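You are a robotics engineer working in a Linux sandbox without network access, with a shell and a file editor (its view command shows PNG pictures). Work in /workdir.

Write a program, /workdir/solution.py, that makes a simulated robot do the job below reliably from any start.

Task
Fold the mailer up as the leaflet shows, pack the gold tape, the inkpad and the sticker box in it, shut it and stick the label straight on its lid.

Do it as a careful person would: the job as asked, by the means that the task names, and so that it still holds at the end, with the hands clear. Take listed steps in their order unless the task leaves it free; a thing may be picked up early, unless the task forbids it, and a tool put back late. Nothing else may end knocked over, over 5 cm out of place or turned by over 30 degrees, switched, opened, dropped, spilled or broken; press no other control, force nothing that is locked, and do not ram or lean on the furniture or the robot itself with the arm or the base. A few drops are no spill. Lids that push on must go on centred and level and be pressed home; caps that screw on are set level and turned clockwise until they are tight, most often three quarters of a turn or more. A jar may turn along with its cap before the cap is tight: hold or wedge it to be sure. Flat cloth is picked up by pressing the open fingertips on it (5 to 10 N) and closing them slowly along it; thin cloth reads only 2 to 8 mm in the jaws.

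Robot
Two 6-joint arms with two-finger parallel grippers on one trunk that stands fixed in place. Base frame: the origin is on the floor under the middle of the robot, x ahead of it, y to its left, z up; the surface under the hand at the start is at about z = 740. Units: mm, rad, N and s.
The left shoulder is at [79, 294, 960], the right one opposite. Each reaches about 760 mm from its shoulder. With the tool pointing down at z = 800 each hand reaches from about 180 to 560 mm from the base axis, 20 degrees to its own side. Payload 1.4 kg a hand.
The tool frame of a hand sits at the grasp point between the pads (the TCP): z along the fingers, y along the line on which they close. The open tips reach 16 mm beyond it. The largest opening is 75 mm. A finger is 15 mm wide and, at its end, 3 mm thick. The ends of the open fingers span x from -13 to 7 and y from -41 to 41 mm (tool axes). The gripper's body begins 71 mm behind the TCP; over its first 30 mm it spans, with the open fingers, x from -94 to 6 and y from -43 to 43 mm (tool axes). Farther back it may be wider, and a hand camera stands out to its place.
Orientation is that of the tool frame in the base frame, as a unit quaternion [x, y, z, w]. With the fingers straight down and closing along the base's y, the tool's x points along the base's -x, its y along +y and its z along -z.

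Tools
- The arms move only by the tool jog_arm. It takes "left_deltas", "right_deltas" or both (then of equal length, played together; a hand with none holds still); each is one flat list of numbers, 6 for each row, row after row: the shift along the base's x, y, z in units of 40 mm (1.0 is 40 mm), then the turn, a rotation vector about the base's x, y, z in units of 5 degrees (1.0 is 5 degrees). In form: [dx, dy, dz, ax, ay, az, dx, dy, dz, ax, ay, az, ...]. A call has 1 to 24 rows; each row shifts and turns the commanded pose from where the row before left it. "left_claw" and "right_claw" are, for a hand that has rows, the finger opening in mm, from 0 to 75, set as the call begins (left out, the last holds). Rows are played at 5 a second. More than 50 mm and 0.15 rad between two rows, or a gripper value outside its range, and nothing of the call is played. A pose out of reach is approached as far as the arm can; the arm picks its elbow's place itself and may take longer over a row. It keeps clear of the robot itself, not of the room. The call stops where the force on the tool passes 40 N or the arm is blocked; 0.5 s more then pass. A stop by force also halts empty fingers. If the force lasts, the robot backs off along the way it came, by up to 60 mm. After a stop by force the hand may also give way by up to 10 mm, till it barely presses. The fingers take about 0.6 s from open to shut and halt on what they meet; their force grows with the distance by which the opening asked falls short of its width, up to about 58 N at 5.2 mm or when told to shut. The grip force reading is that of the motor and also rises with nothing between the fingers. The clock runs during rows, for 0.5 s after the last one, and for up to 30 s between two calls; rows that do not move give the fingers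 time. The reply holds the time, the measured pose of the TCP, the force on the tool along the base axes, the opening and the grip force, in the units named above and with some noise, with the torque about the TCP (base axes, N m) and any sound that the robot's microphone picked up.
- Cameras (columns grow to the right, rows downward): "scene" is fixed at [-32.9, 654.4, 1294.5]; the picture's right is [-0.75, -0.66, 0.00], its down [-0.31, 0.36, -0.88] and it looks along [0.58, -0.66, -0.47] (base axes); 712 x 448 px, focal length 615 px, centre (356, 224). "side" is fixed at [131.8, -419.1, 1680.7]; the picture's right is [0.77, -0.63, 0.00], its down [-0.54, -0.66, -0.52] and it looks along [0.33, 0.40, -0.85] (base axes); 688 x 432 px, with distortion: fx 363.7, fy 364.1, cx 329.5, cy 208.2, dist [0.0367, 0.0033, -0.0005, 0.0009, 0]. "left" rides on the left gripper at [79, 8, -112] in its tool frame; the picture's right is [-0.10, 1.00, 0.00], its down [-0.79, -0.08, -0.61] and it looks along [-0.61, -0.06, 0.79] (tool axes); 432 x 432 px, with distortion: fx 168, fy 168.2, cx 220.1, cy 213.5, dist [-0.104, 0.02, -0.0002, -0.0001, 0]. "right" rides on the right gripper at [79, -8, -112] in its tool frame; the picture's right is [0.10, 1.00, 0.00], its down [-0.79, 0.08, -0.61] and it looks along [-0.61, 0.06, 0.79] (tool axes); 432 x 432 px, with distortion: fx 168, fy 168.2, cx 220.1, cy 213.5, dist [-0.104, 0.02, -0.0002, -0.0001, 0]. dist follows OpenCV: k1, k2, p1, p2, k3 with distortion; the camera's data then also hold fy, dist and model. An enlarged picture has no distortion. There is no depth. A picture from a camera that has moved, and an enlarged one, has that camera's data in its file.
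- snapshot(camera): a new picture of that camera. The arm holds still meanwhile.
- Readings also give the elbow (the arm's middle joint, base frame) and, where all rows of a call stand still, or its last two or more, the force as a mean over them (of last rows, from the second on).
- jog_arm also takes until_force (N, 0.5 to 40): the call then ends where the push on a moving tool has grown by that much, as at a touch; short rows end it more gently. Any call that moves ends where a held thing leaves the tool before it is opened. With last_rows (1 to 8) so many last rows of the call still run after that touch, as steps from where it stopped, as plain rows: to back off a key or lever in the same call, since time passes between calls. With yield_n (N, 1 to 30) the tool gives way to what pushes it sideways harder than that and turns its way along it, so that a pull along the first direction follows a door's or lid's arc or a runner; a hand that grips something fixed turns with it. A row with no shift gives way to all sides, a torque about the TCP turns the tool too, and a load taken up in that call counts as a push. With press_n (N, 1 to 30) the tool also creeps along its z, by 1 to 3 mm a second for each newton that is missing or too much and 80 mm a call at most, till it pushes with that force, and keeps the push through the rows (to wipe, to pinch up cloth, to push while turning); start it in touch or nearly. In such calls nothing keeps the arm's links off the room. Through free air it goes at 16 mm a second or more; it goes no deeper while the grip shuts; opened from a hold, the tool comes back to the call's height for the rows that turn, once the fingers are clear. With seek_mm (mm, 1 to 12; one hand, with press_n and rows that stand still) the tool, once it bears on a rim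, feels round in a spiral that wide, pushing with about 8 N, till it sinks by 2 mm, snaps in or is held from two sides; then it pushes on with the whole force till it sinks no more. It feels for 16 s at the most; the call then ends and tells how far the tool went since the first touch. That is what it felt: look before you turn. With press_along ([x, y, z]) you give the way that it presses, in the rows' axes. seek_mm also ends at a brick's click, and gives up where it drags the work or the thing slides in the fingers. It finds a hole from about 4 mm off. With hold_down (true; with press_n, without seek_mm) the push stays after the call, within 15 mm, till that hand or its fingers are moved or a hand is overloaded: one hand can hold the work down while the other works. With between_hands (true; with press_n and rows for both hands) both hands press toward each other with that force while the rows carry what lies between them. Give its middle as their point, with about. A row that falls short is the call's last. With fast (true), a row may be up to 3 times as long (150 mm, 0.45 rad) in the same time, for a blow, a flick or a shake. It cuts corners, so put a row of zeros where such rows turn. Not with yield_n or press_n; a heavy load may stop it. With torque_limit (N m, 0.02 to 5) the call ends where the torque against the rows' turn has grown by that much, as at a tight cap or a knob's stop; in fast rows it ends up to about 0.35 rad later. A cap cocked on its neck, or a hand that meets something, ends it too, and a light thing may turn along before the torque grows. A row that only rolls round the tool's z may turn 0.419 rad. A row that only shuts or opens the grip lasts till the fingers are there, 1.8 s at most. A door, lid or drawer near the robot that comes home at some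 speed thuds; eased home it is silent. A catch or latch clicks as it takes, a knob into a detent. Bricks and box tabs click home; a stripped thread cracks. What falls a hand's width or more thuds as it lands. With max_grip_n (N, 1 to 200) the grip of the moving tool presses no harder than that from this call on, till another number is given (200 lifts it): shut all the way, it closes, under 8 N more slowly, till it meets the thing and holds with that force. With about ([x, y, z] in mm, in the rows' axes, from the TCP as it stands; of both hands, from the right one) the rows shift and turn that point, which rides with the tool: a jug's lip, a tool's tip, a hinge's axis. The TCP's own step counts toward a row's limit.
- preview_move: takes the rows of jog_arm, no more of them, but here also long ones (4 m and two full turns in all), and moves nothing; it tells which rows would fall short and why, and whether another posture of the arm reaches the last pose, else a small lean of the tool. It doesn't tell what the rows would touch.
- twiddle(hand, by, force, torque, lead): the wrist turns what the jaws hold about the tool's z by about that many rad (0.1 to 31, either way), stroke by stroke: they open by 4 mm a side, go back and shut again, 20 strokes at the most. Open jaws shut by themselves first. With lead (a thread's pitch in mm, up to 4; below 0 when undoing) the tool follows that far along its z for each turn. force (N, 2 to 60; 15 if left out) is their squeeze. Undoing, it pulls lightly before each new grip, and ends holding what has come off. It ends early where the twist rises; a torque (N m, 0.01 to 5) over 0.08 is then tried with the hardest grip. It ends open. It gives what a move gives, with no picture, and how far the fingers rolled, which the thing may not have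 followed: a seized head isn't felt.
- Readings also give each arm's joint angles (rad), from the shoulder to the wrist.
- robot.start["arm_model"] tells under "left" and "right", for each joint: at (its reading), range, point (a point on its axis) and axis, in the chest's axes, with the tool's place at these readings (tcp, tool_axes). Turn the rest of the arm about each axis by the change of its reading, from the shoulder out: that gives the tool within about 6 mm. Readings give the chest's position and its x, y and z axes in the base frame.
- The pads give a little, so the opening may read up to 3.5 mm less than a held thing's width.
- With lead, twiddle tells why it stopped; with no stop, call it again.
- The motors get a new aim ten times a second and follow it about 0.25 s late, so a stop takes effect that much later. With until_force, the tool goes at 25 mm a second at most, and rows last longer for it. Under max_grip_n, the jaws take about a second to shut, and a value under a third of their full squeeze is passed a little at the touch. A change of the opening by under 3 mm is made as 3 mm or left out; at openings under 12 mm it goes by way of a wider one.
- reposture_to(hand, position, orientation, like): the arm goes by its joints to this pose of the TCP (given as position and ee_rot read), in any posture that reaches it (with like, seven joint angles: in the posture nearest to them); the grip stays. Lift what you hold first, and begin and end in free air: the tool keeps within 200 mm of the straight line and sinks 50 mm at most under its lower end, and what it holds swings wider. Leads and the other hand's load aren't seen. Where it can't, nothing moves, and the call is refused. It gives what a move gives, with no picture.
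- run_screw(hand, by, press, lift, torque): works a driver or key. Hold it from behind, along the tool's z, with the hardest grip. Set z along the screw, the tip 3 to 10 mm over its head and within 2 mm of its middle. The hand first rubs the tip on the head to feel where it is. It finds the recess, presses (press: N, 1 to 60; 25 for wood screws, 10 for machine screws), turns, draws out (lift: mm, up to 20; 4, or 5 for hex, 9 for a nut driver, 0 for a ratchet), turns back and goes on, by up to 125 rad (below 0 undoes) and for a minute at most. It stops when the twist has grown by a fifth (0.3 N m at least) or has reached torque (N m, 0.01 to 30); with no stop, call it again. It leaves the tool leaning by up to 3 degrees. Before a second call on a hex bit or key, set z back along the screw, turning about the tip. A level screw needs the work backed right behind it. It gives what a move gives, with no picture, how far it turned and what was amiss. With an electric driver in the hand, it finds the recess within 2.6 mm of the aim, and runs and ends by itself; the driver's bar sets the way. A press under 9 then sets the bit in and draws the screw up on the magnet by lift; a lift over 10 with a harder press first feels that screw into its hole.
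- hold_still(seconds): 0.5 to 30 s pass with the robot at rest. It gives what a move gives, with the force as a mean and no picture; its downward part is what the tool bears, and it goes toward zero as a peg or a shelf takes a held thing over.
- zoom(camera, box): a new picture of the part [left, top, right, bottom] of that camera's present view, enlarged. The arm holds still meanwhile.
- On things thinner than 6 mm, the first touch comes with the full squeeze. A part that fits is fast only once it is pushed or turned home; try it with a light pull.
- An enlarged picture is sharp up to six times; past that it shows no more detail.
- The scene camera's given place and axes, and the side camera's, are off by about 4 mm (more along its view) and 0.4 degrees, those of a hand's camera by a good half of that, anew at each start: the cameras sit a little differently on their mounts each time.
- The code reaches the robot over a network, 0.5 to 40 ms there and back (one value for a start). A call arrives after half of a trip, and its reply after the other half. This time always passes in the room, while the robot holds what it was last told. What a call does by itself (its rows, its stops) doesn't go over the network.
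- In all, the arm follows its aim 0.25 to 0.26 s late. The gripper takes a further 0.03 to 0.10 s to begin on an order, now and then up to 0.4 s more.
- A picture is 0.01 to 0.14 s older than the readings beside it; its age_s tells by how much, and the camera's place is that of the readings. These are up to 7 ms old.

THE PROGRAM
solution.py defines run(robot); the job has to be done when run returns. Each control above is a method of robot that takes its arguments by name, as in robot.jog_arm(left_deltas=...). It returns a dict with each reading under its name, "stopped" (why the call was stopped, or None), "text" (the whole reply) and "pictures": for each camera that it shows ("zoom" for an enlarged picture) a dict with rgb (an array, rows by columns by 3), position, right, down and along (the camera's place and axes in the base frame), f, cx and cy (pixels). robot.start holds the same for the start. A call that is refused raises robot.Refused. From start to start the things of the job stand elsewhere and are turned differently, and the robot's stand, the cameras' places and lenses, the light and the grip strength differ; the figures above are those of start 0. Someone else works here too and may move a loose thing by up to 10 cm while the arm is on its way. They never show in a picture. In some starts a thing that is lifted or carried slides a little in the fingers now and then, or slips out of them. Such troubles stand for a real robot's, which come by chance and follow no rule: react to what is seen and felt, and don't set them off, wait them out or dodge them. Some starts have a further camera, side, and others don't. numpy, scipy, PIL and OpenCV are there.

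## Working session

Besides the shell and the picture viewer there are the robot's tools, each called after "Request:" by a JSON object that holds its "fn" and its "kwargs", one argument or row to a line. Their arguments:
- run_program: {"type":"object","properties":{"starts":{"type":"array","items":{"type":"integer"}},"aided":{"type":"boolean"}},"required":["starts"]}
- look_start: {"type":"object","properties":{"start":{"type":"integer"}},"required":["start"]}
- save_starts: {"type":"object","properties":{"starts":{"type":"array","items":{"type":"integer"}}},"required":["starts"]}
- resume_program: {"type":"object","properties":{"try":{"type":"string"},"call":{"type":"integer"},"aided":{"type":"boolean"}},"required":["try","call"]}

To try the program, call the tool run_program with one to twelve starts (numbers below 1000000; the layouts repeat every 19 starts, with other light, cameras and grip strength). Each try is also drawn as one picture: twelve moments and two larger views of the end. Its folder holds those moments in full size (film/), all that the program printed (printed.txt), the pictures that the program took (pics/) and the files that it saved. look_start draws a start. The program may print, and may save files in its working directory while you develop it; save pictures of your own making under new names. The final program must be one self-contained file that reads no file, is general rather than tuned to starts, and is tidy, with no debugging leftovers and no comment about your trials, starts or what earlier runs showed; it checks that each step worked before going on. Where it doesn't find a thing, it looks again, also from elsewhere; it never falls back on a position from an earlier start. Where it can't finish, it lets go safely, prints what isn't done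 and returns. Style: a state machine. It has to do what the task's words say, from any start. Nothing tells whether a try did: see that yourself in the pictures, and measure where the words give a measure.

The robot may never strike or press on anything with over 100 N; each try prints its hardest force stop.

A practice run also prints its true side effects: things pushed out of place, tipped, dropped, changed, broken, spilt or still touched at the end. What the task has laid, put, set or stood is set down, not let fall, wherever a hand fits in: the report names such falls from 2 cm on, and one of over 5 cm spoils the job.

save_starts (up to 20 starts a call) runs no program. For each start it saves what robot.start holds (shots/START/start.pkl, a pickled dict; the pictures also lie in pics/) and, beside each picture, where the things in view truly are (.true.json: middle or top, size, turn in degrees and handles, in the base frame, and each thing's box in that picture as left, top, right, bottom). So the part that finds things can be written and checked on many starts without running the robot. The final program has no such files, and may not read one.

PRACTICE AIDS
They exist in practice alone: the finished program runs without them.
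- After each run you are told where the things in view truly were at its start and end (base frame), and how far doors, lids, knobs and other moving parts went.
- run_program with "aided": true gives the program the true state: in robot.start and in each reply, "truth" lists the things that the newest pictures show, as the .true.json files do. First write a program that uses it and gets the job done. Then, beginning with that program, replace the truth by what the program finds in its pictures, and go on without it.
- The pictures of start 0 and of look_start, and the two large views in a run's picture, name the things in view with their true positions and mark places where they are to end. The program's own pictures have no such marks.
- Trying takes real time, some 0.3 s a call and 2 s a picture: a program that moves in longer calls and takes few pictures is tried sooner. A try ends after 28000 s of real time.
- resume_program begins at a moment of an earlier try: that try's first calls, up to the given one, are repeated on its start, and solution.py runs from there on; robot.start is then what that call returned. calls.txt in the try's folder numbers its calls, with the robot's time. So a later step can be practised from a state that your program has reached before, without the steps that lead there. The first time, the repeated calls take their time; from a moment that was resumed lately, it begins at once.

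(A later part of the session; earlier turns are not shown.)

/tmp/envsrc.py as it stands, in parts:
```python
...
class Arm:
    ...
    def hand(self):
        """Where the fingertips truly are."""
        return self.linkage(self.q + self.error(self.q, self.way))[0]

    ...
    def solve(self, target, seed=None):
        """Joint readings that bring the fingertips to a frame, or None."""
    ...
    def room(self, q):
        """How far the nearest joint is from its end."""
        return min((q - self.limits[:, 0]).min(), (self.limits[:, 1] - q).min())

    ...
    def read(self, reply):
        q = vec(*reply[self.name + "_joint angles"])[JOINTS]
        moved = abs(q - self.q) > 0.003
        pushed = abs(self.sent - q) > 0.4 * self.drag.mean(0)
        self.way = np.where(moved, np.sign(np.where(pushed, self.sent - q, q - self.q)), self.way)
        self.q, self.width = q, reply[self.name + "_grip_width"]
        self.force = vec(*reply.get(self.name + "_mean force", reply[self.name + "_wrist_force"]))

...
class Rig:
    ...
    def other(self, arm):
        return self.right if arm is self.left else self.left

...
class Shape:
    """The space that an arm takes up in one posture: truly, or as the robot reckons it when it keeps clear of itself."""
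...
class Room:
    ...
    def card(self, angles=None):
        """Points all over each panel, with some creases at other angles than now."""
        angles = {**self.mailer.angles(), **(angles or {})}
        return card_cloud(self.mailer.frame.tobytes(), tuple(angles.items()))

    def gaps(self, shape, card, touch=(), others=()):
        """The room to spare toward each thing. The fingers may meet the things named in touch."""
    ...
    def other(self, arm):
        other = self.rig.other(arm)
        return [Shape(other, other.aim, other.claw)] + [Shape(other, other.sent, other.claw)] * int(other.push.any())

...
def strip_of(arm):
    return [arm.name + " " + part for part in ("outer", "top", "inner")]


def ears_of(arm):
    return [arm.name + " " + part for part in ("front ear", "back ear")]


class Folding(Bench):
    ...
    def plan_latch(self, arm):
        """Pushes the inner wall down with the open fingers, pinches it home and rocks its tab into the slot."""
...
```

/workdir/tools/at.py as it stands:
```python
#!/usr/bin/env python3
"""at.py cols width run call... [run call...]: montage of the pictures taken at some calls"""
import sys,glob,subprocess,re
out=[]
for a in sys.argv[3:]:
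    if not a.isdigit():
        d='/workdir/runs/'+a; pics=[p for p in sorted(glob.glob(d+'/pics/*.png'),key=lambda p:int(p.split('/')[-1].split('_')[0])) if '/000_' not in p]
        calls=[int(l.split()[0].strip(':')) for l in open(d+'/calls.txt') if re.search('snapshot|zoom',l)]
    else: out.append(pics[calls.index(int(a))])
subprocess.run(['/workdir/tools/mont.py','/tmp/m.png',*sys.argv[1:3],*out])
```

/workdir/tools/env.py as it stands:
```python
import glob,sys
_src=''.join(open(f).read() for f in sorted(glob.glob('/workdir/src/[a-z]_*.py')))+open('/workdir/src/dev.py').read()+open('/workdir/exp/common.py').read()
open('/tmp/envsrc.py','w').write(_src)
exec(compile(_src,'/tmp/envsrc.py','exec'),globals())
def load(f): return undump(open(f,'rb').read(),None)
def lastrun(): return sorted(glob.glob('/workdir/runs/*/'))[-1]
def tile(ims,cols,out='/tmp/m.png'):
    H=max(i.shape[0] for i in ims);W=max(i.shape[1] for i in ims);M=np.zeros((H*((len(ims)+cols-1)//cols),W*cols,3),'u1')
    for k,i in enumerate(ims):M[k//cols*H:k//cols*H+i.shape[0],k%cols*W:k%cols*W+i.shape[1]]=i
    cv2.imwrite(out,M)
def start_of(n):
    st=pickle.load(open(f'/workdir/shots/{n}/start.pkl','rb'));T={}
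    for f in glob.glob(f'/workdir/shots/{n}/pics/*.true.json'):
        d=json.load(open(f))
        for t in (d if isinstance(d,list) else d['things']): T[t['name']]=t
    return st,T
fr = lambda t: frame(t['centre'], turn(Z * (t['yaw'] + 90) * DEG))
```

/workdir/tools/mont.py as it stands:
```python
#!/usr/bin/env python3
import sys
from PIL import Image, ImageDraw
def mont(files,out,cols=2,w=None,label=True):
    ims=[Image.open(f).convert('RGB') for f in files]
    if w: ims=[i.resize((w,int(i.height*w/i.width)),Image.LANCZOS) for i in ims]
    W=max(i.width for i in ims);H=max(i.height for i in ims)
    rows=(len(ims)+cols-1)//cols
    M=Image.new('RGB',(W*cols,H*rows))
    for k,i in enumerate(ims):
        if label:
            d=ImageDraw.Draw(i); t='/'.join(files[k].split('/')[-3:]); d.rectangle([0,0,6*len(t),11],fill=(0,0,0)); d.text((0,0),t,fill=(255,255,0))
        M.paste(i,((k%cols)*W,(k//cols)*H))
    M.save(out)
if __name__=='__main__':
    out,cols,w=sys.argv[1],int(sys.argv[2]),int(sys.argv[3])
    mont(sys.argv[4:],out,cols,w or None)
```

```bash
cd /workdir && cat src/b_arm.py
```

```text
# ---------------------------------------------------------------- the robot

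TIP = 16.0                      # hand frames in this program sit at the fingertips
JOINTS = [0, 1, 3, 4, 5, 6]
MID_POSTURE = vec(0.6, 0.7, 1.3, 0.8, 1.57, 0.4)
STIFFNESS = vec(80, 80, 80, 10, 10, 10)         # N m per rad
DOWN = np.diag([-1.0, 1.0, -1.0])


def hull(*levels):
    """Planes and corners of a convex solid made of rectangles (z, x0, x1, y0, y1)."""
    corners = vec(*[(x, y, z) for z, x0, x1, y0, y1 in levels for x in (x0, x1) for y in (y0, y1)])
    return np.unique(ConvexHull(corners).equations.round(6), axis=0), corners


FINGER = [hull((0, -6.5, 6, 0, 2.2), (-28, -33, 6.5, 0, 7.5)),
          hull((-28, -33, 6.5, 0, 7.5), (-54, -60, 6.5, 0, 18)),
          hull((-54, -60, 6.5, 0, 18), (-71, -94, 6.5, 0, 24), (-87, -94, 6.5, 0, 24))]
BODY = [hull((-85, -94, 6, -43, 43), (-112, -94, 6, -43, 43)),
        hull((-112, -96, -12, -33, 33), (-215, -78, -12, -33, 33)),
        hull((-106, 64, 104, -24, 24), (-150, 64, 104, -24, 24)),
        hull((-128, -12, 70, -14, 14), (-148, -12, 70, -14, 14))]


class Arm:
    """Kinematics of one arm, its errors as calibrated so far, and what it was last told."""

    def __init__(self, name, start, belief):
        model = start["arm_model"][name]
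        chest = frame(start["chest position"], Rotation.from_matrix(np.transpose(start["chest axes"])).as_matrix())
        self.name, self.side, self.belief = name, (1 if name == "left" else -1), belief
        self.zero = vec(*model["at"])[JOINTS]
        self.limits = vec(*model["range"])[JOINTS]
        self.limits[2, 0] = 0.55                                # a straighter elbow is unsteady
        self.points = carry(chest, vec(*model["point"])[JOINTS])
        self.axes = unit(vec(*model["axis"])[JOINTS]) @ chest[:3, :3].T
        self.tool = chest @ frame(model["tcp"], Rotation.from_matrix(np.transpose(model["tool_axes"])).as_matrix())
        self.mount = frame(-TIP * Z) @ inverse(self.tool) @ camera_frame(start["pictures"][name])
        self.q, self.aim, self.sent = self.zero.copy(), self.zero.copy(), self.zero.copy()
        self.way = np.zeros(6)                                  # how each joint last turned
        self.drag = np.tile(vec(8, 20, 16, 11, 13, 12) / 1000, (2, 1))  # lag by friction, down and up
        self.lean = np.zeros(6)                                 # which way each command leads
        self.push, self.force = np.zeros(3), np.zeros(3)
        self.claw = self.width = start[name + "_grip_width"]
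        self.cargo = []                                         # what the hand carries, as solids in its frame
        self.adrift = False                                     # the robot's own aim is not known exactly
        belief.reset(name + " zero", [0, 5, 2, 0, 0, 0], [6, 10, 10, 47, 28, 28])
        belief.reset(name + " gain", np.zeros(6), [1.5, 1.5, 3, 5, 2.5, 1.5])
        belief.reset(name + " sag", [0, 0.64, 0.25, 7.5, 13, 0], [0.01, 0.3, 0.5, 2.7, 2, 0.01])
        belief.reset(name + " play", [3, 1.45, 0.5, 1.05, 1.2, 1.1], [0.4, 0.4, 0.1, 0.2, 0.1, 0.1])
        belief.reset(name + " foot", [0, 0, -2, 0, -17, 0], [25, 25, 25, 3, 8, 4])
        belief.reset(name + " lens", np.zeros(6), [2, 2, 2.6, 4, 4, 4])
        home = self.solve(frame([340, self.points[0, 1], 840], DOWN), self.zero)
        tcp = carry(self.linkage(home + self.error(home, 0))[0], -TIP * Z)
        belief.learn(self.sway(home, np.zeros(6), tcp)[:3], self.chain(home)[0][:3, 3] - tcp, 1.8)

    def chain(self, q):
        """The TCP frame, joint axes and joint points as the robot itself reckons them."""
        t, axes, points = np.eye(4), np.empty((6, 3)), np.empty((6, 3))
        for i in range(6):
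            axes[i], points[i] = t[:3, :3] @ self.axes[i], t[:3, :3] @ self.points[i] + t[:3, 3]
            t = t @ about(self.points[i], self.axes[i] * (q[i] - self.zero[i]))
        return t @ self.tool, axes, points

    def load(self, q):
        """Rough torque of the arm's own weight on each joint."""
        t, axes, points = self.chain(q)
        centres = vec(points[0], points[1:3].mean(0), points[2:4].mean(0), points[3], points[5],
                      carry(t, [-35, 0, -90]))
        weights = vec(0, 15, 10, 4.5, 4, 7)[:, None]
        moments = np.cumsum((centres * weights)[::-1], 0)[::-1] - points * np.cumsum(weights[::-1], 0)[::-1]
        return (cross(moments, -Z) * axes).sum(1) / 1000

    def error(self, q, way):
        b, n = self.belief, self.name
        return (b[n + " zero"] + b[n + " gain"] * (q - MID_POSTURE) + b[n + " sag"] * self.load(q)
                - b[n + " play"] * way) / 1000

    def linkage(self, angles):
        """Fingertip frame, axes and points for the angles that the links truly have."""
        foot = frame(self.points[0]) @ nudge(self.belief[self.name + " foot"]) @ frame(-self.points[0])
        t, axes, points = self.chain(angles)
        return foot @ t @ frame(TIP * Z), axes @ foot[:3, :3].T, carry(foot, points)

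    def sway(self, q, way, point):
        """How a point riding on the hand shifts and turns with each number of the belief."""
        blocks, out = self.belief.blocks, np.zeros((6, len(self.belief.mean)))
        _, axes, points = self.linkage(q + self.error(q, way))
        joints = np.vstack([cross(axes, point - points).T, axes.T]) / 1000
        for block, factor in (("zero", 1), ("gain", q - MID_POSTURE), ("sag", self.load(q)), ("play", -way)):
            out[:, blocks[self.name + " " + block]] = joints * factor
        out[:, blocks[self.name + " foot"]] = twist_columns(frame(self.points[0]), point)
        return out

    def hand(self):
        """Where the fingertips truly are."""
        return self.linkage(self.q + self.error(self.q, self.way))[0]

    def goal(self):
        """Where the fingertips were last told to be."""
        return self.linkage(self.aim + self.error(self.aim, 0))[0]

    def solve(self, target, seed=None):
        """Joint readings that bring the fingertips to a frame, or None."""
        if seed is None:
            wrist = carry(target, [-44, 0, -185]) - self.points[0]
            swing = -self.side * np.arctan2(wrist[1], wrist[0])
            seed = vec(swing, 0.6, 1.4, 0.8, 1.57, wrapped(self.side * turn_of(target[:3, :3] @ DOWN)[2] + swing))
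        angles = seed + self.error(seed, 0)
        for _ in range(14):
            t, axes, points = self.linkage(angles)
            miss = np.r_[target[:3, 3] - t[:3, 3], 200 * turn_of(target[:3, :3] @ t[:3, :3].T)]
            if abs(miss).max() < 0.03:
                q = angles - self.error(angles - self.error(angles, 0), 0)
                return q if self.room(q) > 0.04 else None
            j = np.vstack([cross(axes, t[:3, 3] - points).T, 200 * axes.T])
            step = np.linalg.solve(j.T @ j + 4 * np.eye(6), j.T @ miss)
            angles = angles + step * min(1, 0.5 / abs(step).max())
            angles = np.clip(angles, self.limits[:, 0] - 0.1, self.limits[:, 1] + 0.1)
        return None

    def room(self, q):
        """How far the nearest joint is from its end."""
        return min((q - self.limits[:, 0]).min(), (self.limits[:, 1] - q).min())

    @staticmethod
    def solids(t, width):
        """The hand's convex parts at frame t, each as (frame, planes, corners)."""
        parts = [(t, *solid) for solid in BODY]
        for side in (1, -1):
            finger = t @ frame(side * width / 2 * Y, np.diag([1.0, side, 1.0]))
            parts += [(finger, *solid) for solid in FINGER]
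        return parts

    def read(self, reply):
        q = vec(*reply[self.name + "_joint angles"])[JOINTS]
        moved = abs(q - self.q) > 0.003
        pushed = abs(self.sent - q) > 0.4 * self.drag.mean(0)
        self.way = np.where(moved, np.sign(np.where(pushed, self.sent - q, q - self.q)), self.way)
        self.q, self.width = q, reply[self.name + "_grip_width"]
        self.force = vec(*reply.get(self.name + "_mean force", reply[self.name + "_wrist_force"]))

    def give_up(self):
        self.aim, self.push, self.lean = self.q.copy(), np.zeros(3), np.zeros(6)

    def lead(self, way):
        """The extra command that overcomes each joint's friction."""
        return np.where(way > 0, self.drag[1], self.drag[0]) * way

    def levers(self, q):
        t, axes, points = self.chain(q)
        return cross(axes, carry(t, TIP * Z) - points)

    def strain(self, q, push):
        """The extra command that makes the fingertips push with a force."""
        return self.levers(q) @ push / 1000 / STIFFNESS if push.any() else np.zeros(6)


def camera_frame(picture):
    axes = np.transpose([picture["right"], picture["down"], picture["along"]])
    return frame(picture["position"], Rotation.from_matrix(axes).as_matrix())


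class Rig:
    """Moves the fingertips of one or both arms along paths given in the true base frame."""

    def __init__(self, robot, belief):
        self.robot, self.belief = robot, belief
        self.left, self.right = (Arm(name, robot.start, belief) for name in ("left", "right"))
        self.arms, self.clicks = (self.left, self.right), 0

    def other(self, arm):
        return self.right if arm is self.left else self.left

    def send(self, orders, claws=None, stops=0, **options):
        """Plays rows of joint commands, given per arm."""
        claws = claws or {}
        count = max(len(rows) for rows in orders.values())
        tracks = {arm: [arm.sent, *np.clip([*rows, *[rows[-1]] * (count - len(rows))], *(arm.limits + [0.03, -0.03]).T)]
                  for arm, rows in orders.items()}
        steps = {arm: [] for arm in tracks}
        for k in range(count):
            gaps = [gap(arm.chain(t[k])[0], arm.chain(t[k + 1])[0]) for arm, t in tracks.items()]
            pieces = int(max(max(d / 47, a / 0.142) for d, a in gaps)) + 1
            for arm, t in tracks.items():
                steps[arm] += [t[k] + (t[k + 1] - t[k]) * (i + 1) / pieces for i in range(pieces)]
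        call = dict(options)
        for arm, rows in steps.items():
            deltas, before = [], arm.chain(arm.sent)[0]
            for q in rows[:24]:
                after = arm.chain(q)[0]
                deltas += list((after[:3, 3] - before[:3, 3]) / 40)
                deltas += list(turn_of(after[:3, :3] @ before[:3, :3].T) / (5 * DEG))
                before, arm.sent = after, q
            call[arm.name + "_deltas"] = [float(d) for d in deltas]
            if claws.get(arm, arm.claw) != arm.claw:
                call[arm.name + "_claw"] = arm.claw = float(claws[arm])
        reply = self.hear(self.robot.jog_arm(**call))
        ended = re.search(r"(?:stopped in|the arm can:) row (\d+)", reply["text"])
        played = min(int(ended[1]) if ended else 24, len(rows))
        if reply["stopped"]:
            self.take_up({arm: steps[arm][played - 1:] if arm in steps else [arm.sent] for arm in self.arms}, reply["stopped"], stops)
        elif ended:
            self.fall_short({arm: [tracks[arm][0], *rows][played - 1:] for arm, rows in steps.items()}, reply["text"])
        elif len(rows) > played:
            self.send({arm: rows[played:] for arm, rows in steps.items()})

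    def take_up(self, rest, cause, stops):
        """After a stop both arms have lost their commands. A mere jolt, or card that gives way in the jaws, is passed over."""
        for arm in self.arms:
            arm.sent, arm.adrift = arm.q.copy(), True
        if stops > 1 or not re.search("left the tool|force on the tool", cause):
            for arm in self.arms:
                arm.give_up()
            raise Trouble("a move was " + cause)
        self.send({arm: [*np.linspace(arm.sent, rows[0], 4)[1:-1], *rows] for arm, rows in rest.items()}, stops=stops + 1)

    def fall_short(self, rest, text):
        """A row out of reach ends a call, and the commands stay as far as they got."""
        for arm, rows in rest.items():
            arm.sent, short = rows[1], re.search(arm.name + r" hand out of reach.*short by ([\d.]+) mm and ([\d.]+) rad", text)
            if short:
                step = gap(arm.chain(rows[0])[0], arm.chain(rows[1])[0])
                share = min(1, (float(short[1]) + 200 * float(short[2])) / (step[0] + 200 * step[1] + 1e-6))
                arm.sent, arm.adrift = rows[1] + share * (rows[0] - rows[1]), True
        if max(gap(arm.chain(arm.sent)[0], arm.chain(rows[-1])[0])[0] for arm, rows in rest.items()) > 15:
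            for arm in rest:
                arm.give_up()
            raise Trouble("a move was out of reach")

    def anchor(self, arm):
        """In free air, gives the robot an aim anew after it has lost it by a stop."""
        t = arm.chain(arm.sent)[0]
        with suppress(self.robot.Refused):
            self.hear(self.robot.reposture_to(hand=arm.name, position=t[:3, 3].tolist(), like=np.insert(arm.sent, 2, 0).tolist(),
                                              orientation=Rotation.from_matrix(t[:3, :3]).as_quat().tolist()))
            arm.adrift = False

    def hear(self, reply):
        for arm in self.arms:
            arm.read(reply)
        self.clicks += "click" in reply["text"]
        return reply

    def trace(self, paths, speed, ease=True):
        """Joint readings, row by row, along straight lines through each arm's frames."""
        rows = {arm: [arm.aim] for arm in paths}
        before = {arm: arm.goal() for arm in paths}
        for k in range(max(len(path) for path in paths.values())):
            after = {arm: path[min(k, len(path) - 1)] for arm, path in paths.items()}
            gaps = [gap(before[arm], after[arm]) for arm in paths]
            count = int(max(max(d / (speed / 5), a / min(0.13, speed / 600)) for d, a in gaps) + 0.99) or 1
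            for arm in paths:
                for i in range(count):
                    q = arm.solve(blend(before[arm], after[arm], (i + 1) / count), rows[arm][-1])
                    if q is None:
                        raise Trouble("the %s hand cannot reach %s" % (arm.name, after[arm][:3, 3].round()))
                    rows[arm].append(q)
            before = after
        step = max(max(d, 150 * a) for d, a in gaps) / count
        while ease and step > 3.5:
            step *= 0.4
            for qs in rows.values():
                qs.insert(-1, 0.4 * qs[-2] + 0.6 * qs[-1])
        return rows

    def play(self, rows, claws=None, rest=0, pushes=None, **options):
        """Runs joint rows with the lead that friction and play call for, easing into the given pushes."""
        orders = {}
        for arm, qs in rows.items():
            orders[arm], push = [], np.asarray((pushes or {}).get(arm, arm.push), float)
            push = np.linspace(arm.push, push, len(qs)) if push.ndim == 1 else push
            for k in range(1, len(qs)):
                arm.lean = np.clip(arm.lean + (qs[k] - qs[k - 1]) / 0.0005, -1, 1)
                slack = arm.lean * self.belief[arm.name + " play"] / 1000
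                strain = arm.strain(qs[k], push[k])
                orders[arm].append(qs[k] + arm.lead(arm.lean) + slack + strain)
            orders[arm] += orders[arm][-1:] * rest
            arm.aim, arm.push = qs[-1], push[-1]
        self.send(orders, claws, **options)

    def move(self, arm, *path, speed=120, claw=None, rest=0, push=None, **options):
        self.play(self.trace({arm: path}, speed), None if claw is None else {arm: claw}, rest,
                  None if push is None else {arm: push}, **options)

    def glide(self, arm, steps, speed=50, claw=None, rest=0, **options):
        """Goes through pairs of a frame and the push to exert there, without a halt."""
        rows, pushes, start = [arm.aim], [arm.push], arm.aim
        for target, push in steps:
            part = self.trace({arm: [target]}, speed, False)[arm][1:]
            pushes += list(np.linspace(pushes[-1], push, len(part) + 1)[1:])
            rows += part
            arm.aim = rows[-1]
        arm.aim = start
        self.play({arm: rows}, None if claw is None else {arm: claw}, rest, {arm: np.array(pushes)}, **options)

    def withdraw(self, arm, distance, up=0, speed=120):
        """Draws a hand back along its fingers, as far as its reach allows."""
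        for share in (1, 0.8, 0.6, 0.4, 0.2):
            target = shifted(arm.goal() @ frame(-share * distance * Z), share * up * Z)
            if arm.solve(target, arm.aim) is not None:
                return self.move(arm, target, speed=speed)

    def press(self, arm, push, rows=3, rest=0):
        """Changes the push of fingertips that already touch something."""
        arm.lean = np.zeros(6)
        self.play({arm: [arm.aim] * (rows + 1)}, None, rest, {arm: push})

    def grip(self, arm, width, rows=3, **options):
        self.send({arm: [arm.sent] * rows}, {arm: width}, **options)

    def learn_drag(self, arm):
        """After a move through free air, notes how far each joint has stayed behind."""
        lag = arm.sent - arm.q
        for j in np.flatnonzero(abs(arm.lean) == 1):
            up = int(arm.lean[j] > 0)
            seen = np.clip(lag[j] if up else -lag[j], 0.6 * arm.drag[up, j], 1.8 * arm.drag[up, j])
            arm.drag[up, j] += 0.2 * (seen - arm.drag[up, j])

    def settle(self, *arms, within=0.8, tries=4):
        """In free air, creeps on till the fingertips are where they were told to be."""
        for _ in range(tries):
            orders = {}
            for arm in arms:
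                distance, angle = gap(arm.hand(), arm.goal())
                if distance < within and angle < 0.02:
                    continue
                miss = arm.aim - arm.q + arm.way * self.belief[arm.name + " play"] / 1000
                way = np.sign(miss)
                onward = way * (arm.sent - arm.q) > 0.5 * arm.drag.mean(0)
                order = np.where(onward, arm.sent + miss, arm.q + miss + 0.85 * arm.lead(way))
                order = np.clip(order, arm.aim - 1.5 * arm.drag[0] - 0.004, arm.aim + 1.5 * arm.drag[1] + 0.004)
                orders[arm] = [np.where(abs(miss) > 0.0008, order, arm.sent)] * 2
            if not orders:
                return
            self.send(orders)
```

```bash
cd /workdir && grep -h "leant on" runs/10[0-3]_*/log.txt | wc -l; grep "leant on" runs/10[0-3]_*/log.txt | cut -c1-140 | head -20; cat > /tmp/a.py <<'E'
exec(open('/workdir/tools/env.py').read())
s=load('/workdir/runs/103_start122/ck_left_tab.pkl')[0]
arm=s.left
plan=s.plan_latch(arm)
print(plan.option,plan.merit)
oth=s.room.other(arm)
for k,sh in zip(plan.keys,[Shape(arm,arm.solve(k.frame),k.width) for k in plan.keys]):
    print(sh.posture[1].round(2), {a:round(float(b)) for a,b in s.room.gaps(sh,s.room.card(k.angles),("board", "floor", *strip_of(arm), *ears_of(arm)),oth).items() if b<60}, sh.balls[[0,3,6,9]].round().tolist())
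print(oth[0].hand[:3,3], oth[0].balls[[0,3,6,9]].round().tolist())
E
python3 /tmp/a.py; tools/at.py 3 520 103_start122 339 342
```

```text
2
runs/103_start122/log.txt:   ! 343 the left forearm leant on something, up to 19 N
runs/103_start122/log.txt:   ! 344 the left forearm leant on something, up to 6 N
[-20.  24.] 3.715499908634422
[0.5 0.3 2.2 0.2 1.5 0.2] {'trunk': 46, 'board': 53, 'table': 46, 'card': 9, 'work': 28, 'other arm': 36} [[166.0, 240.0, 1244.0], [235.0, 202.0, 1142.0], [303.0, 164.0, 1041.0], [382.0, 122.0, 1008.0]]
[0.6 0.4 2.2 0.2 1.6 0.2] {'trunk': 40, 'board': 44, 'table': 36, 'card': 10, 'work': 19, 'other arm': 36} [[170.0, 227.0, 1240.0], [235.0, 186.0, 1137.0], [299.0, 145.0, 1034.0], [373.0, 97.0, 999.0]]
[0.6 0.4 2.2 0.2 1.7 0.2] {'trunk': 35, 'board': 27, 'table': 19, 'card': 9, 'work': 4, 'other arm': 36} [[181.0, 210.0, 1231.0], [238.0, 169.0, 1124.0], [295.0, 127.0, 1017.0], [366.0, 76.0, 980.0]]
[0.6 0.4 2.2 0.1 1.7 0.2] {'trunk': 38, 'board': 28, 'table': 20, 'card': 9, 'work': 5, 'other arm': 36} [[181.0, 214.0, 1232.0], [239.0, 174.0, 1125.0], [297.0, 134.0, 1018.0], [369.0, 84.0, 981.0]]
[0.6 0.4 2.2 0.1 1.7 0.2] {'trunk': 38, 'board': 28, 'table': 20, 'card': 9, 'work': 5, 'other arm': 36} [[181.0, 214.0, 1232.0], [239.0, 174.0, 1125.0], [297.0, 134.0, 1018.0], [369.0, 84.0, 981.0]]
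[0.7 0.5 2.1 0.2 1.9 0.2] {'trunk': 35, 'board': 27, 'table': 20, 'card': 7, 'work': 5, 'other arm': 36} [[181.0, 199.0, 1229.0], [237.0, 155.0, 1123.0], [293.0, 110.0, 1017.0], [359.0, 55.0, 975.0]]
[0.8 0.5 2.1 0.3 2.1 0.2] {'trunk': 32, 'board': 27, 'table': 21, 'card': 5, 'work': 4, 'other arm': 11} [[183.0, 181.0, 1222.0], [236.0, 131.0, 1116.0], [290.0, 82.0, 1011.0], [348.0, 24.0, 962.0]]
[368.1 -89.7 873.3] [[125.0, -268.0, 1258.0], [216.0, -212.0, 1188.0], [307.0, -155.0, 1118.0], [384.0, -109.0, 1086.0]]
```

View /tmp/m.png

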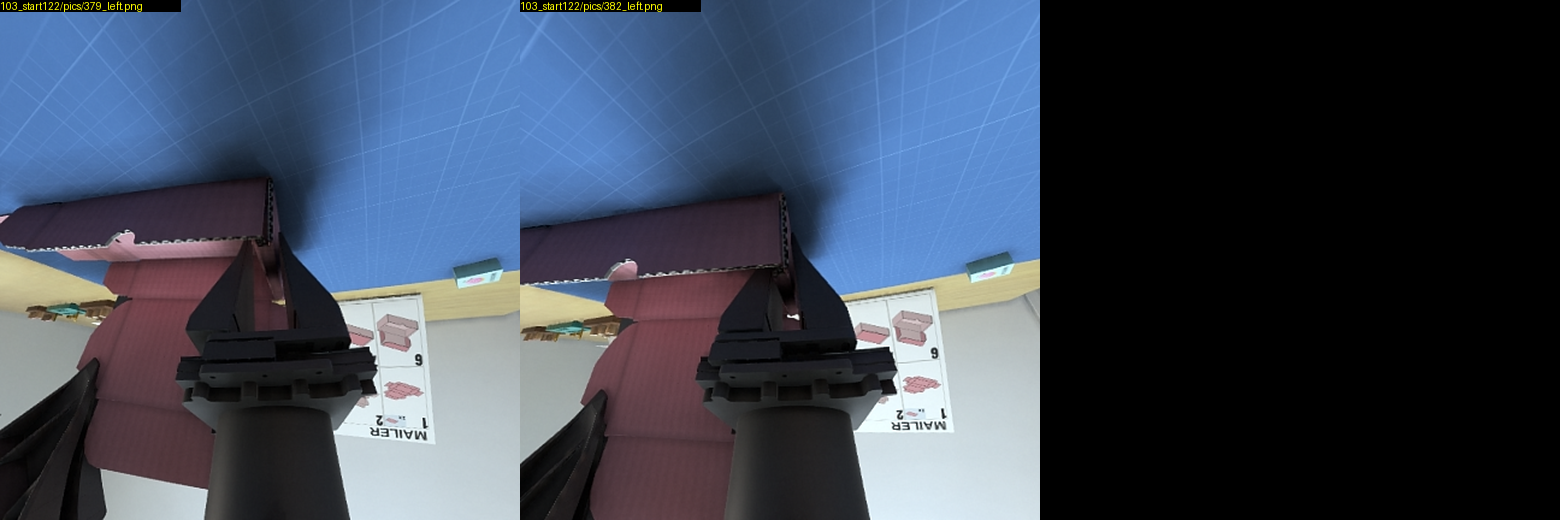

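```bash
cd /workdir && ls runs/103_start122/film; cat src/dev.py | head -80
```

```text
00_0s.png
01_22s.png
02_80s.png
03_110s.png
04_166s.png
05_208s.png
06_311s.png
07_426s.png
08_590s.png
09_732s.png
10_983s.png
11_1069s.png


# ================================================================ DEV ONLY
import pickle, base64, zlib, time, traceback, json
np.set_printoptions(precision=1, suppress=True, linewidth=220)
TN = {"front": "front wall", "back": "back wall", "lid": "lid", "flap": "tuck flap"}
for _s in ("left ", "right "):
    TN.update({_s + "front ear": _s + "front ear", _s + "back ear": _s + "back ear", _s + "wing": _s + "lid wing",
               _s + "outer": _s + "outer wall", _s + "top": _s + "wall top", _s + "inner": _s + "inner wall"})
SHORT = {n: (''.join(w[0] for w in n.split()).upper() if ' ' in n else n) for n in HINGES}


class Tap:
    """Counts calls, keeps the last truth, prints unusual replies."""
    def __init__(self, robot, n=0):
        self._r, self.n, self.start, self.Refused = robot, n, robot.start, robot.Refused
        self.truth = robot.start.get('truth') or []
        self.t = 0; self.truths = []
    def __getattr__(self, name):
        if name.startswith('__'): raise AttributeError(name)
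        def call(**kw):
            r = getattr(self._r, name)(**kw)
            self.n += 1
            if r.get('truth'): self.truth = r['truth']
            if name in ('zoom', 'snapshot'): self.truths.append(r.get('truth') or [])
            self.t = r.get('time', self.t)
            if name not in ('zoom', 'snapshot', 'preview_move'):
                self.last = r
                for line in r['text'].split('\n'):
                    if not line.startswith(('time', 'left_', 'right_', 'chest', 'left joints allow', 'right joints allow', 'stops so far')):
                        log('   !', self.n, line[:150])
            return r
        return call


def truth_of(tr):
    T = {t['name']: t for t in tr}
    return T, {n: T['mailer ' + TN[n]]['now'] for n in TN if 'mailer ' + TN[n] in T}


def overlay(view, mailer, name, scale=2):
    im = cv2.resize(view.rgb.astype('u1')[:, :, ::-1], None, fx=scale, fy=scale, interpolation=cv2.INTER_CUBIC)
    if hasattr(view, 'marks'):
        for p, o, f in zip(*view.marks):
            cv2.circle(im, tuple(np.round((p + .5) * scale - .5).astype(int).tolist()), 1, (0, 255, 0) if f and abs(o) < 1 else (0, 0, 255), -1)
    cv2.imwrite(name, im)


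class _P(pickle.Pickler):
    def persistent_id(self, o):
        if isinstance(o, Tap): return 'tap'
        if isinstance(o, type) and globals().get(o.__name__) is o and o.__module__ == Tap.__module__: return 'cls:' + o.__name__


def dump(obj, name):
    with open(name, 'wb') as f: _P(f).dump(obj)


def undump(data, tap):
    import io
    u = pickle.Unpickler(io.BytesIO(data)); u.persistent_load = lambda p: tap if p == 'tap' else globals()[p[4:]]
    return u.load()


def log(*a):
    t = ' '.join(np.array2string(x, precision=1, separator=',').replace(' ', '').replace('.,', ',').replace('.]', ']') if isinstance(x, np.ndarray) else str(x) for x in a)
    if DRY or 'envsrc' in log.__code__.co_filename: print(t)
    else:
        with open('log.txt', 'a') as f: f.write(t + '\n')


def trace():
    return traceback.format_exc().split("\n")[-2][:200] + ' ' + ' '.join(f'{f.name}:{f.lineno}' for f in traceback.extract_tb(__import__("sys").exc_info()[2])[1:])
DRY = False
```

```bash
cd /workdir && for f in runs/10[0-3]_*/log.txt; do grep -A1 "heard: click" $f | grep -v "heard\|^--" | awk '{print $2}' | tr '\n' ' '; echo -n "| "; done; echo; sed -n '/^== left_wing /,$p' runs/103_start126/log.txt | cut -c1-260 | head -75
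```

```text
| | rocked rocked | rocked pinched | pinched rocked | | rocked rocked | rocked rocked | rocked rocked | rocked rocked | | rocked rocked | rocked rocked | rocked rocked | rocked rocked | rocked rocked | rocked rocked | rocked rocked | 343 | rocked rocked | rocked rocked | rocked rocked | rocked rocked | rocked rocked | rocked rocked | rocked rocked | 
== left_wing 510 t 995
place [380,20,-12] 5.3
plan plan_grip r [66,25] room -5 other arm 1
#523 saw 0.93   at [381,20,-12] err [0.2,1.7,-0.1]
#534 saw 0.84   at [379,18,-12] err [-0.5,1.1,-0.9]
#541 twisted LW=80 [380,17,753,-13,0]
#548 held lid=-5 LW=150 [380,17,753,-13,0]
#556 saw 0.88 lid=-1 LW=89  at [380,17,-13] err [-0.5,0.2,0.3]
#558 gauge left wing 88.0 0.16 true 88.6
== right_wing 558 t 1082
plan plan_dabs l [-60,0] room -1 aim 2
no plan plan_dabs l [(-30.0, ('aim', 2), [-80.0, 8.0])] (-8.0, ('aim', 2), [-80.0, 32.0])
no plan plan_dabs l [(-9.0, ('aim', 2), [-80.0, 8.0])] (-6.0, ('other arm', 4), [-40.0, 32.0])
no plan plan_stick r [(-inf, ('reach', 0), [22.0])] (-inf, ('reach', 0), [42.0])
no plan plan_dabs l [(-26.0, ('aim', 2), [-80.0, 8.0])] (-10.0, ('other arm', 1), [-60.0, 24.0])
place [430,50,0] 5.3
#570 saw 0.90   at [430,51,0] err [-0,0.5,-0.1]
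#577 twisted RW=81 [430,51,753,0,0]
#584 held lid=-5 RW=152 [431,51,753,0,0]
#592 saw 0.89 lid=-1 RW=90 LW=89(85) at [431,51,0] err [-0.5,-0.7,0.2]
#594 gauge right wing 90.0 0.15 true 90.2
== place_box 594 t 1162
== flap 594 t 1162
#598 saw 0.90   at [431,51,0] err [-0.2,2.3,-0]
#605 saw 0.78 lid=5 flap=79 lid=5(-2) flap=79(84) at [432,52,0] err [0.2,-0.6,-0.4]
lid by hand 0.2
== lid 605 t 1180
#611 handed  [432,52,758,-1,5]
#616 118 lid=2 flap=139 [432,51,755,0,2]
     l [40,28,129] miss [-2,3,-12] F [-1,0,5] w 25.7
#621 saw 0.90  flap=141(124) at [433,51,-1] err [-0.9,-0.9,0.5]
#623 cranked lid=61 flap=149 [399,56,753,-2,0]
#625 saw 0.88 back=92 flap=149(124) LW=89(83) at [399,56,-2] err [-0.4,-0.3,0.2]
#628 taken over lid=66 [398,56,753,-1,0]
   ! 630 stopped in row 4 (left hand): the held thing left the tool; the commanded pose is now the measured one
#632 out flap=104 [390,69,753,0,0]
#634 down lid=91 flap=92 [390,69,753,0,0]
#636 pressed  [390,69,753,0,0]
#642 saw 0.93 lid=75 flap=100 flap=100(88) LW=89(82) RW=90(95) at [390,69,0] err [-0.5,-0.2,-0.4]
TROUBLE <run_path>.Trouble: the crease of the lid stays at 77 degrees shut:2682 check_angle:1833
#657 saw 0.95  LW=89(78) RW=90(99) at [390,69,0] err [0.2,-0.9,-0.1]
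== left_wing1 657 t 1259
#660 gauge left wing 70.0 0.00 true 88.6
place None -inf
no plan plan_wing l [(-inf, ('reach', 0), [50.0, 154.0, 82.0])] (-inf, ('reach', 0), [60.0, 160.0, 82.0])
TROUBLE <run_path>.Trouble: the left hand has no room for this fold_wing:2556 place_for:2055 <lambda>:2556 plan_wing:2534 choose:1229
#671 saw 0.94  LW=89(59) RW=90(99) at [390,69,0] err [0.3,0.3,-0.2]
== left_wing2 671 t 1303
#674 gauge left wing 74.0 0.00 true 88.6
place None -inf
no plan plan_wing l [(-inf, ('reach', 0), [50.0, 154.0, 82.0])] (-inf, ('reach', 0), [60.0, 160.0, 82.0])
TROUBLE <run_path>.Trouble: the left hand has no room for this fold_wing:2556 place_for:2055 <lambda>:2556 plan_wing:2534 choose:1229
#685 saw 0.93  LW=89(44) RW=90(99) at [390,69,0] err [0.1,-0.3,-0.2]
== left_wing3 685 t 1347
place None -inf
no plan plan_wing l [(-inf, ('reach', 0), [50.0, 154.0, 82.0])] (-inf, ('reach', 0), [60.0, 160.0, 82.0])
TROUBLE <run_path>.Trouble: the left hand has no room for this fold_wing:2556 place_for:2055 <lambda>:2556 plan_wing:2534 choose:1229
#697 saw 0.93  LW=89(33) RW=90(98) at [390,69,0] err [0.2,-0.8,-0.2]
== left_wing4 697 t 1390
place None -inf
no plan plan_wing l [(-inf, ('reach', 0), [50.0, 154.0, 82.0])] (-inf, ('reach', 0), [60.0, 160.0, 82.0])
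TROUBLE <run_path>.Trouble: the left hand has no room for this fold_wing:2556 place_for:2055 <lambda>:2556 plan_wing:2534 choose:1229
#709 saw 0.94  LW=89(31) RW=90(97) at [390,69,0] err [0.2,-0.7,-0.2]
```

```bash
cd /workdir && for f in runs/10[0-3]_*/log.txt; do n=$(echo $f | cut -d/ -f2); grep -q " 118 " $f && echo "$n $(grep 'saw' $f | sed -n '/flap=/p' | head -1 | grep -o 'lid=[-0-9]* flap=[0-9]*' | head -1) |$(grep 'lid by hand' $f | cut -c12-) |$(grep ' handed ' $f | cut -d' ' -f3-) |$(grep -A1 '[0-9] 118 ' $f | tr '\n' ' ' | sed 's/^#[0-9]* 118//; s/  */ /g') |$(grep ' cranked ' $f | cut -d' ' -f3-) | $(grep ' down ' $f | grep flap| cut -d' ' -f3-4)"; done; sed -n '/def drive/,/^$/p;/def follow/,/^$/p;/def against/,/^$/p' src/f_skill.py
```

```text
100_start82  | |flap=62 [455,16,753,0,0] | lid=8 flap=75 [455,16,753,0,0] l [38,27,156] miss [-6,2,14] F [2,1,11] w 25.8  | | 
101_start82  | | [456,17,755,0,2] | [456,17,753,0,0] l [38,25,141] miss [-6,0,-1] F [-1,0,9] w 25.8  | | 
102_start101 lid=7 flap=69 | 0.5 | [460,17,753,0,0] | back=91 lid=14 flap=112 [460,17,753,0,0] l [29,27,142] miss [-12,2,1] F [1,-0,10] w 26.0  |lid=75 flap=118 [458,21,753,0,0] | lid=92 flap=88
102_start103 lid=5 flap=72 | -1.3 | [404,47,754,10,0] | lid=8 flap=113 [404,47,753,10,0] l [35,29,144] miss [-9,4,2] F [-0,1,8] w 26.0  |lid=73 flap=124 LW=88 [397,49,753,9,0] | lid=92 flap=88
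102_start104 lid=5 flap=77 | 1.7 | [456,43,756,0,3] | back=90 flap=130 [456,43,753,0,0] l [30,27,133] miss [-9,2,-8] F [3,-1,6] w 26.0  |lid=74 flap=125 LW=88 [452,47,753,0,0] | lid=92 flap=88
102_start106 lid=5 flap=77 | 1.2 | [432,51,756,0,3] | flap=123 [432,51,753,0,0] l [33,27,139] miss [-7,2,-2] F [2,0,4] w 25.8  |lid=74 flap=120 [433,53,753,-1,0] | lid=92 flap=88
102_start107 lid=5 flap=76 | 0.4 |flap=80 [402,20,756,12,3] | flap=129 [402,20,753,12,0] l [37,28,137] miss [-5,3,-5] F [-1,1,6] w 25.9  |lid=74 [394,21,753,13,0] | lid=91 flap=88
102_start110 lid=5 flap=75 | 1.9 |flap=81 [428,21,754,0,0] | flap=129 [428,21,753,0,0] l [31,28,134] miss [-8,3,-7] F [2,-1,5] w 25.8  |lid=74 flap=126 [426,24,753,0,0] | lid=92 flap=88
102_start96 lid=4 flap=78 | -1.0 | [458,84,756,-12,3] | flap=121 [458,84,753,-12,0] l [32,9,138] miss [-11,0,-3] F [5,0,6] w 25.9  |lid=74 flap=108 RW=88 [464,83,753,-12,0] | back=91 lid=92
102_start97 lid=5 flap=77 | 0.2 | [405,48,756,0,3] | flap=124 [405,48,753,0,0] l [35,26,137] miss [-8,1,-4] F [0,1,7] w 25.8  |back=91 lid=74 flap=134 [395,53,753,2,0] | lid=91 flap=88
102_start99 lid=5 flap=78 | 1.4 |flap=84 [408,22,756,0,2] | flap=128 [408,22,753,0,0] l [32,28,135] miss [-9,3,-6] F [0,0,7] w 25.7  |back=91 lid=74 flap=136 [398,25,753,1,0] | lid=91 flap=88
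103_start114 lid=5 flap=74 | -2.1 | [430,-15,754,0,1] | flap=114 [430,-15,753,0,0] l [36,28,142] miss [-9,3,0] F [2,-2,8] w 25.8  |lid=75 flap=112 [437,-13,753,0,0] | lid=92 flap=88
103_start115 lid=5 flap=76 | -0.0 |flap=80 [405,25,755,0,2] | lid=8 flap=123 [405,25,753,0,0] l [30,27,137] miss [-12,2,-4] F [2,-2,7] w 25.7  |lid=74 flap=111 [408,30,753,-1,0] | lid=92 flap=88
103_start116 lid=5 flap=76 | 0.5 | [406,53,755,0,2] | flap=122 [406,53,753,0,0] l [31,26,136] miss [-11,1,-5] F [2,-1,6] w 25.9  |lid=75 [404,58,753,0,0] | lid=92 flap=88
103_start118 lid=5 flap=78 | 1.0 |flap=90 [406,18,757,1,4] | flap=132 [406,18,753,1,0] l [32,27,133] miss [-10,2,-8] F [-1,0,6] w 25.8  |back=91 lid=74 flap=137 [397,21,753,2,0] | lid=91 flap=88
103_start123 lid=5 flap=77 | 0.5 |flap=80 [430,75,756,1,2] | flap=123 [430,75,753,1,0] l [31,18,137] miss [-10,1,-4] F [-1,0,7] w 25.8  |back=91 lid=74 flap=130 [424,77,753,2,0] | lid=91 flap=88
103_start124 lid=5 flap=78 | 1.2 | [429,54,756,0,3] | flap=125 [428,54,753,0,0] l [33,28,136] miss [-7,3,-5] F [3,-1,6] w 25.9  |lid=75 flap=119 [427,58,753,0,0] | lid=92 flap=88
103_start126 lid=5 flap=79 | 0.2 | [432,52,758,-1,5] | lid=2 flap=139 [432,51,755,0,2] l [40,28,129] miss [-2,3,-12] F [-1,0,5] w 25.7  |lid=61 flap=149 [399,56,753,-2,0] | lid=91 flap=92
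103_start127 lid=5 flap=77 | 0.1 | [455,23,756,0,3] | flap=120 [455,23,753,0,0] l [32,28,138] miss [-10,3,-4] F [3,-1,6] w 25.9  |lid=75 flap=111 [459,25,753,0,0] | lid=92 flap=88
103_start129 lid=5 flap=76 | 1.8 |flap=87 [405,21,755,0,2] | flap=126 [405,21,753,0,0] l [31,26,136] miss [-8,1,-4] F [-1,-0,6] w 25.8  |lid=74 flap=139 [394,25,753,1,0] | front=89 lid=91
103_start131 lid=5 flap=78 | -0.8 | [405,24,757,0,4] | flap=124 [405,25,754,0,0] l [34,26,137] miss [-9,1,-4] F [2,-1,5] w 25.9  |back=90 lid=75 flap=118 [404,30,753,0,0] | lid=92 flap=88
103_start132 lid=4 flap=78 | -0.5 |flap=81 [432,19,757,0,4] | flap=126 [432,20,753,0,0] l [35,27,138] miss [-9,2,-3] F [4,-1,6] w 25.8  |back=91 lid=74 flap=121 [433,22,753,0,0] | lid=92 flap=88
    def follow(self, plan, keys, speed=50, rest=0, **options):
        for width, group in groupby(keys, lambda key: key.width):
            self.rig.glide(plan.arm, [(key.frame, key.push) for key in group], speed, width, rest, **options)
        self.W(plan.arm, 1)  #DEV

    def against(self, t, width, name, angles):
        """Shifts a hand frame till its fingers just touch the outer face of a panel. Also gives the spot touched."""
        panel = panel_frames(self.mailer.frame, {**self.mailer.angles(), **angles})[name]
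        shifts, spots = [], []
        for k, (part, planes, corners) in enumerate(Arm.solids(inverse(panel) @ t, width)):
            if k in FINGERTIPS and (width < 10 or part[2, 1] < 0):
                planes = planes @ inverse(part)
                rate = planes[:, 2] + 1e-9
                reach = (CLOUDS[name] @ planes[:, :3].T + planes[:, 3]) / rate
                leave = np.where(rate < 0, reach, np.inf).min(1)
                enter = np.where(rate > 0, reach, -np.inf).max(1)
                tips = carry(part, corners[corners[:, 2] == 0])
                shifts += [*enter[enter < leave], *-tips[:, 2]]
                spots += [*CLOUDS[name][enter < leave], *tips]
        return shifted(t, min(shifts) * panel[:3, 2]), spots[np.argmin(shifts)]

    def drive(self, plan, keys, most, speed=35):
        """Goes through keys that push, and pushes harder, up to a limit, wherever the hand stays behind."""
        gain = 1
        for key in keys:
            force = np.linalg.norm(key.push)
            for _ in range(6):
                gain = min(gain, most / force)
                self.follow(plan, [key._replace(push=gain * key.push)], speed, 1)
                behind = (key.frame - plan.arm.hand())[:3, 3] @ key.push / force
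                if self.LOUD > 1: self.S("%s F %.1f behind %.0f" % (vec(*key.angles.values()).round(), gain * force, behind), plan.arm)  #DEV
                if behind < 3 or gain >= most / force:
                    break
                gain += min(0.25 * behind / force, 0.5)
            gain -= min(0.1 * max(-behind - 3, 0) / force, 0.2)
```

```bash
cd /workdir && for f in runs/10[1-3]_*/log.txt; do n=$(echo $f | cut -d/ -f2); grep -q " 118 " $f && echo -n "$n $(( $(grep '[0-9] 118 ' $f | head -1| cut -d' ' -f1 | tr -d '#') - $(grep ' handed ' $f | head -1| cut -d' ' -f1| tr -d '#') )) $(grep -A1 '[0-9] 118 ' $f | grep -o 'miss [^ ]*'); "; done; echo; cat exp/common.py | head -80; cat exp/e2.py; tools/at.py 4 400 103_start126 611 616 623 625 628 632 634 642
```

```text
101_start82 12 miss [-6,0,-1]; 102_start101 7 miss [-12,2,1]; 102_start103 8 miss [-9,4,2]; 102_start104 4 miss [-9,2,-8]; 102_start106 4 miss [-7,2,-2]; 102_start107 4 miss [-5,3,-5]; 102_start110 4 miss [-8,3,-7]; 102_start96 4 miss [-11,0,-3]; 102_start97 4 miss [-8,1,-4]; 102_start99 4 miss [-9,3,-6]; 103_start114 4 miss [-9,3,0]; 103_start115 4 miss [-12,2,-4]; 103_start116 4 miss [-11,1,-5]; 103_start118 4 miss [-10,2,-8]; 103_start123 4 miss [-10,1,-4]; 103_start124 4 miss [-7,3,-5]; 103_start126 5 miss [-2,3,-12]; 103_start127 4 miss [-10,3,-4]; 103_start129 4 miss [-8,1,-4]; 103_start131 4 miss [-9,1,-4]; 103_start132 4 miss [-9,2,-3]; 


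class Lab(Job):
    def truth(s):
        T, A = truth_of(s.robot.truth); m = T.get('mailer')
        return A, m and vec(*m['centre'], wrapped(m['yaw'] + 90, 360), m['tilt'])
    def S(s, tag, arm=None, sync=False, p=(0, 0, 40), rad=200):
        if arm and not isinstance(arm, str): s.view(arm.name)
        else:
            cam = arm or ('side' if 'side' in s.fixed else 'scene'); v = s.fixed[cam]; P = carry(s.mailer.frame, p); u = v.project(P); h = v.focal[0] * rad / np.linalg.norm(P - v.eye)
            s.view(cam, np.r_[np.maximum(u - [h, h * .63], 0), np.minimum(u + [h, h * .63], v.size)])
        A, m = s.truth()
        log('#%d' % s.robot.n, tag, s.brief(A), m)
        if sync:
            for n, a in A.items(): s.mailer.expect(n, a, .5)
            if m is not None: s.belief.reset('place', m[[0, 1, 3]], .5)
        return A
    LOUD = 0
    def before(s, views):
        keep = [v.rgb for v in views]
        for v in views: v.rgb = v.rgb.astype('u1')
        dump((views, s.mailer, s.robot.truths[-len(views):]), f'v{s.robot.n}.pkl')
        for v, k in zip(views, keep): v.rgb = k
    def report(s, views, seen):
        s.robot.truth = sum(s.robot.truths[-len(views):], [])
        A, m = s.truth()
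        log('#%d' % s.robot.n, 'saw', '%.2f' % seen, s.brief(A), ' '.join(f'{SHORT[n]}={a:.0f}({s.mailer.angle(n):.0f})' for n, a in A.items() if abs(s.mailer.angle(n) - a) > 3.5), *(['at', s.belief['place']] if m is None else ['at', m[[0, 1, 3]], 'err', s.belief['place'] - m[[0, 1, 3]]]))
    def brief(s, A):
        old = s.__dict__.setdefault('told', {}); new = {n: a for n, a in A.items() if abs(a - old.get(n, 0)) > 2}; old.update(new)
        return ' '.join(f'{SHORT[n]}={a:.0f}' for n, a in new.items())
    def W(s, a, level=0):
        M = inverse(s.mailer.frame)
        if level <= s.LOUD: log('    ', a.name[0], (M @ a.hand())[:3, 3].round(), 'miss', (M[:3, :3] @ (a.hand()[:3, 3] - a.goal()[:3, 3])).round(), 'F', a.force.round(), 'w', a.width)
    def L(s, tag, arm):
        for c in ('scene', 'side')[:1 + ('side' in s.fixed)]: s.close_up(c, arm.hand()[:3, 3] + 20 * X, 90)
        s.robot.truth = sum(s.robot.truths[-2:], []); T, A = truth_of(s.robot.truth)
        log('#%d' % s.robot.n, tag, *[vec(*t['centre'], t['yaw'], *t['foot_top_z'][:2 * (n == 'label')]) for n, t in T.items() if 'label' in n], arm.hand()[:3, 3])
    STOP = None
    def entering(s, name):
        n = s.__dict__.setdefault('entries', Counter()); s.__dict__.setdefault('failures', Counter())
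        s.mark(name.replace(' ', '_') + ('%d' % n[name] if n[name] else '')); n[name] += 1
        return name == s.STOP or sum(s.failures.values()) > 5 or s.robot.t > 1800
    def mark(s, name):
        dump((s, s.robot.n), f'ck_{name}.pkl'); log('==', name, s.robot.n, 't %.0f' % s.robot.t)
    def setup(s):
        for v in s.fixed.values(): v.rgb = None
    def found(s, name, views, near, reach, place, fit, tried=()):
        T = truth_of(sum(s.robot.truths[-len(views):], []))[0]; t = T.get(name)
        keep = [v.rgb for v in views]
        for v in views: v.rgb = v.rgb.astype('u1')
        dump((name, views, near, reach, t), f'f{s.robot.n}{name[0]}.pkl')
        for v, k in zip(views, keep): v.rgb = k
        log('#%d' % s.robot.n, name, *['%.2f@%.0f' % x[1:] for x in tried], 'none' if place is None else vec(*(carry(place, -8 * Z * (name in GOODS)) - t['centre']), wrapped(heading(place) / DEG - t['yaw'], 90) * (name[0] != 'g')) if t else place[:2, 3].round())


def run(robot):
    tap = Tap(robot)
    if RESUME: lab, tap.n = undump(zlib.decompress(base64.b64decode(RESUME)), tap)
    else: lab = Lab(tap); lab.setup()
    try:
        experiment(lab, lab.rig, lab.left, lab.right)
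    except Exception:
        log(trace()); print(trace())


def why(s, plan, touch=()):
    q = None
    for k in plan.keys:
        q = plan.arm.solve(k.frame, q); S = Shape(plan.arm, q, k.width)
        d = sorted((round(S.distance(p, [j for j in range(10) if j != i])), SHORT[n], i) for n, p in s.room.card(k.angles).items() for i in range(10) if not (n in touch and i in FINGERTIPS))
        log(vec(*(k.angles or {}).values()).round(), carry(inverse(s.mailer.frame), k.frame[:3, 3]).round(), d[:3])
def experiment(s, rig, L, R):
    arm, other = L, R
    def shot(tag):
        for c in ('scene', 'side')[:1 + ('side' in s.fixed)]: s.close_up(c, carry(s.mailer.frame, [30, 0, 140]), 110)
        s.S(tag, arm); s.W(arm, 0); s.W(other, 0)
    plan = s.plan_shut(arm)
    log(plan.option, plan.merit, s.mailer.angle('lid'), s.mailer.angle('flap'), s.belief['place'])
    s.reach(plan); shot('over')
    s.follow(plan, [plan.keys[1], plan.keys[1]._replace(push=s.toward(arm, (1, 0, -5.5)))], 30, 1); shot('on')
    s.rig.press(other, np.zeros(3), rows=2)
    s.rig.grip(other, 28)
    s.rig.withdraw(other, 50); shot('handed')
    s.LOUD = 2
    s.drive(plan, plan.keys[2:4], 10, 30); shot('108')
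    s.drive(plan, plan.keys[4:5], 10, 30); shot('118')
```

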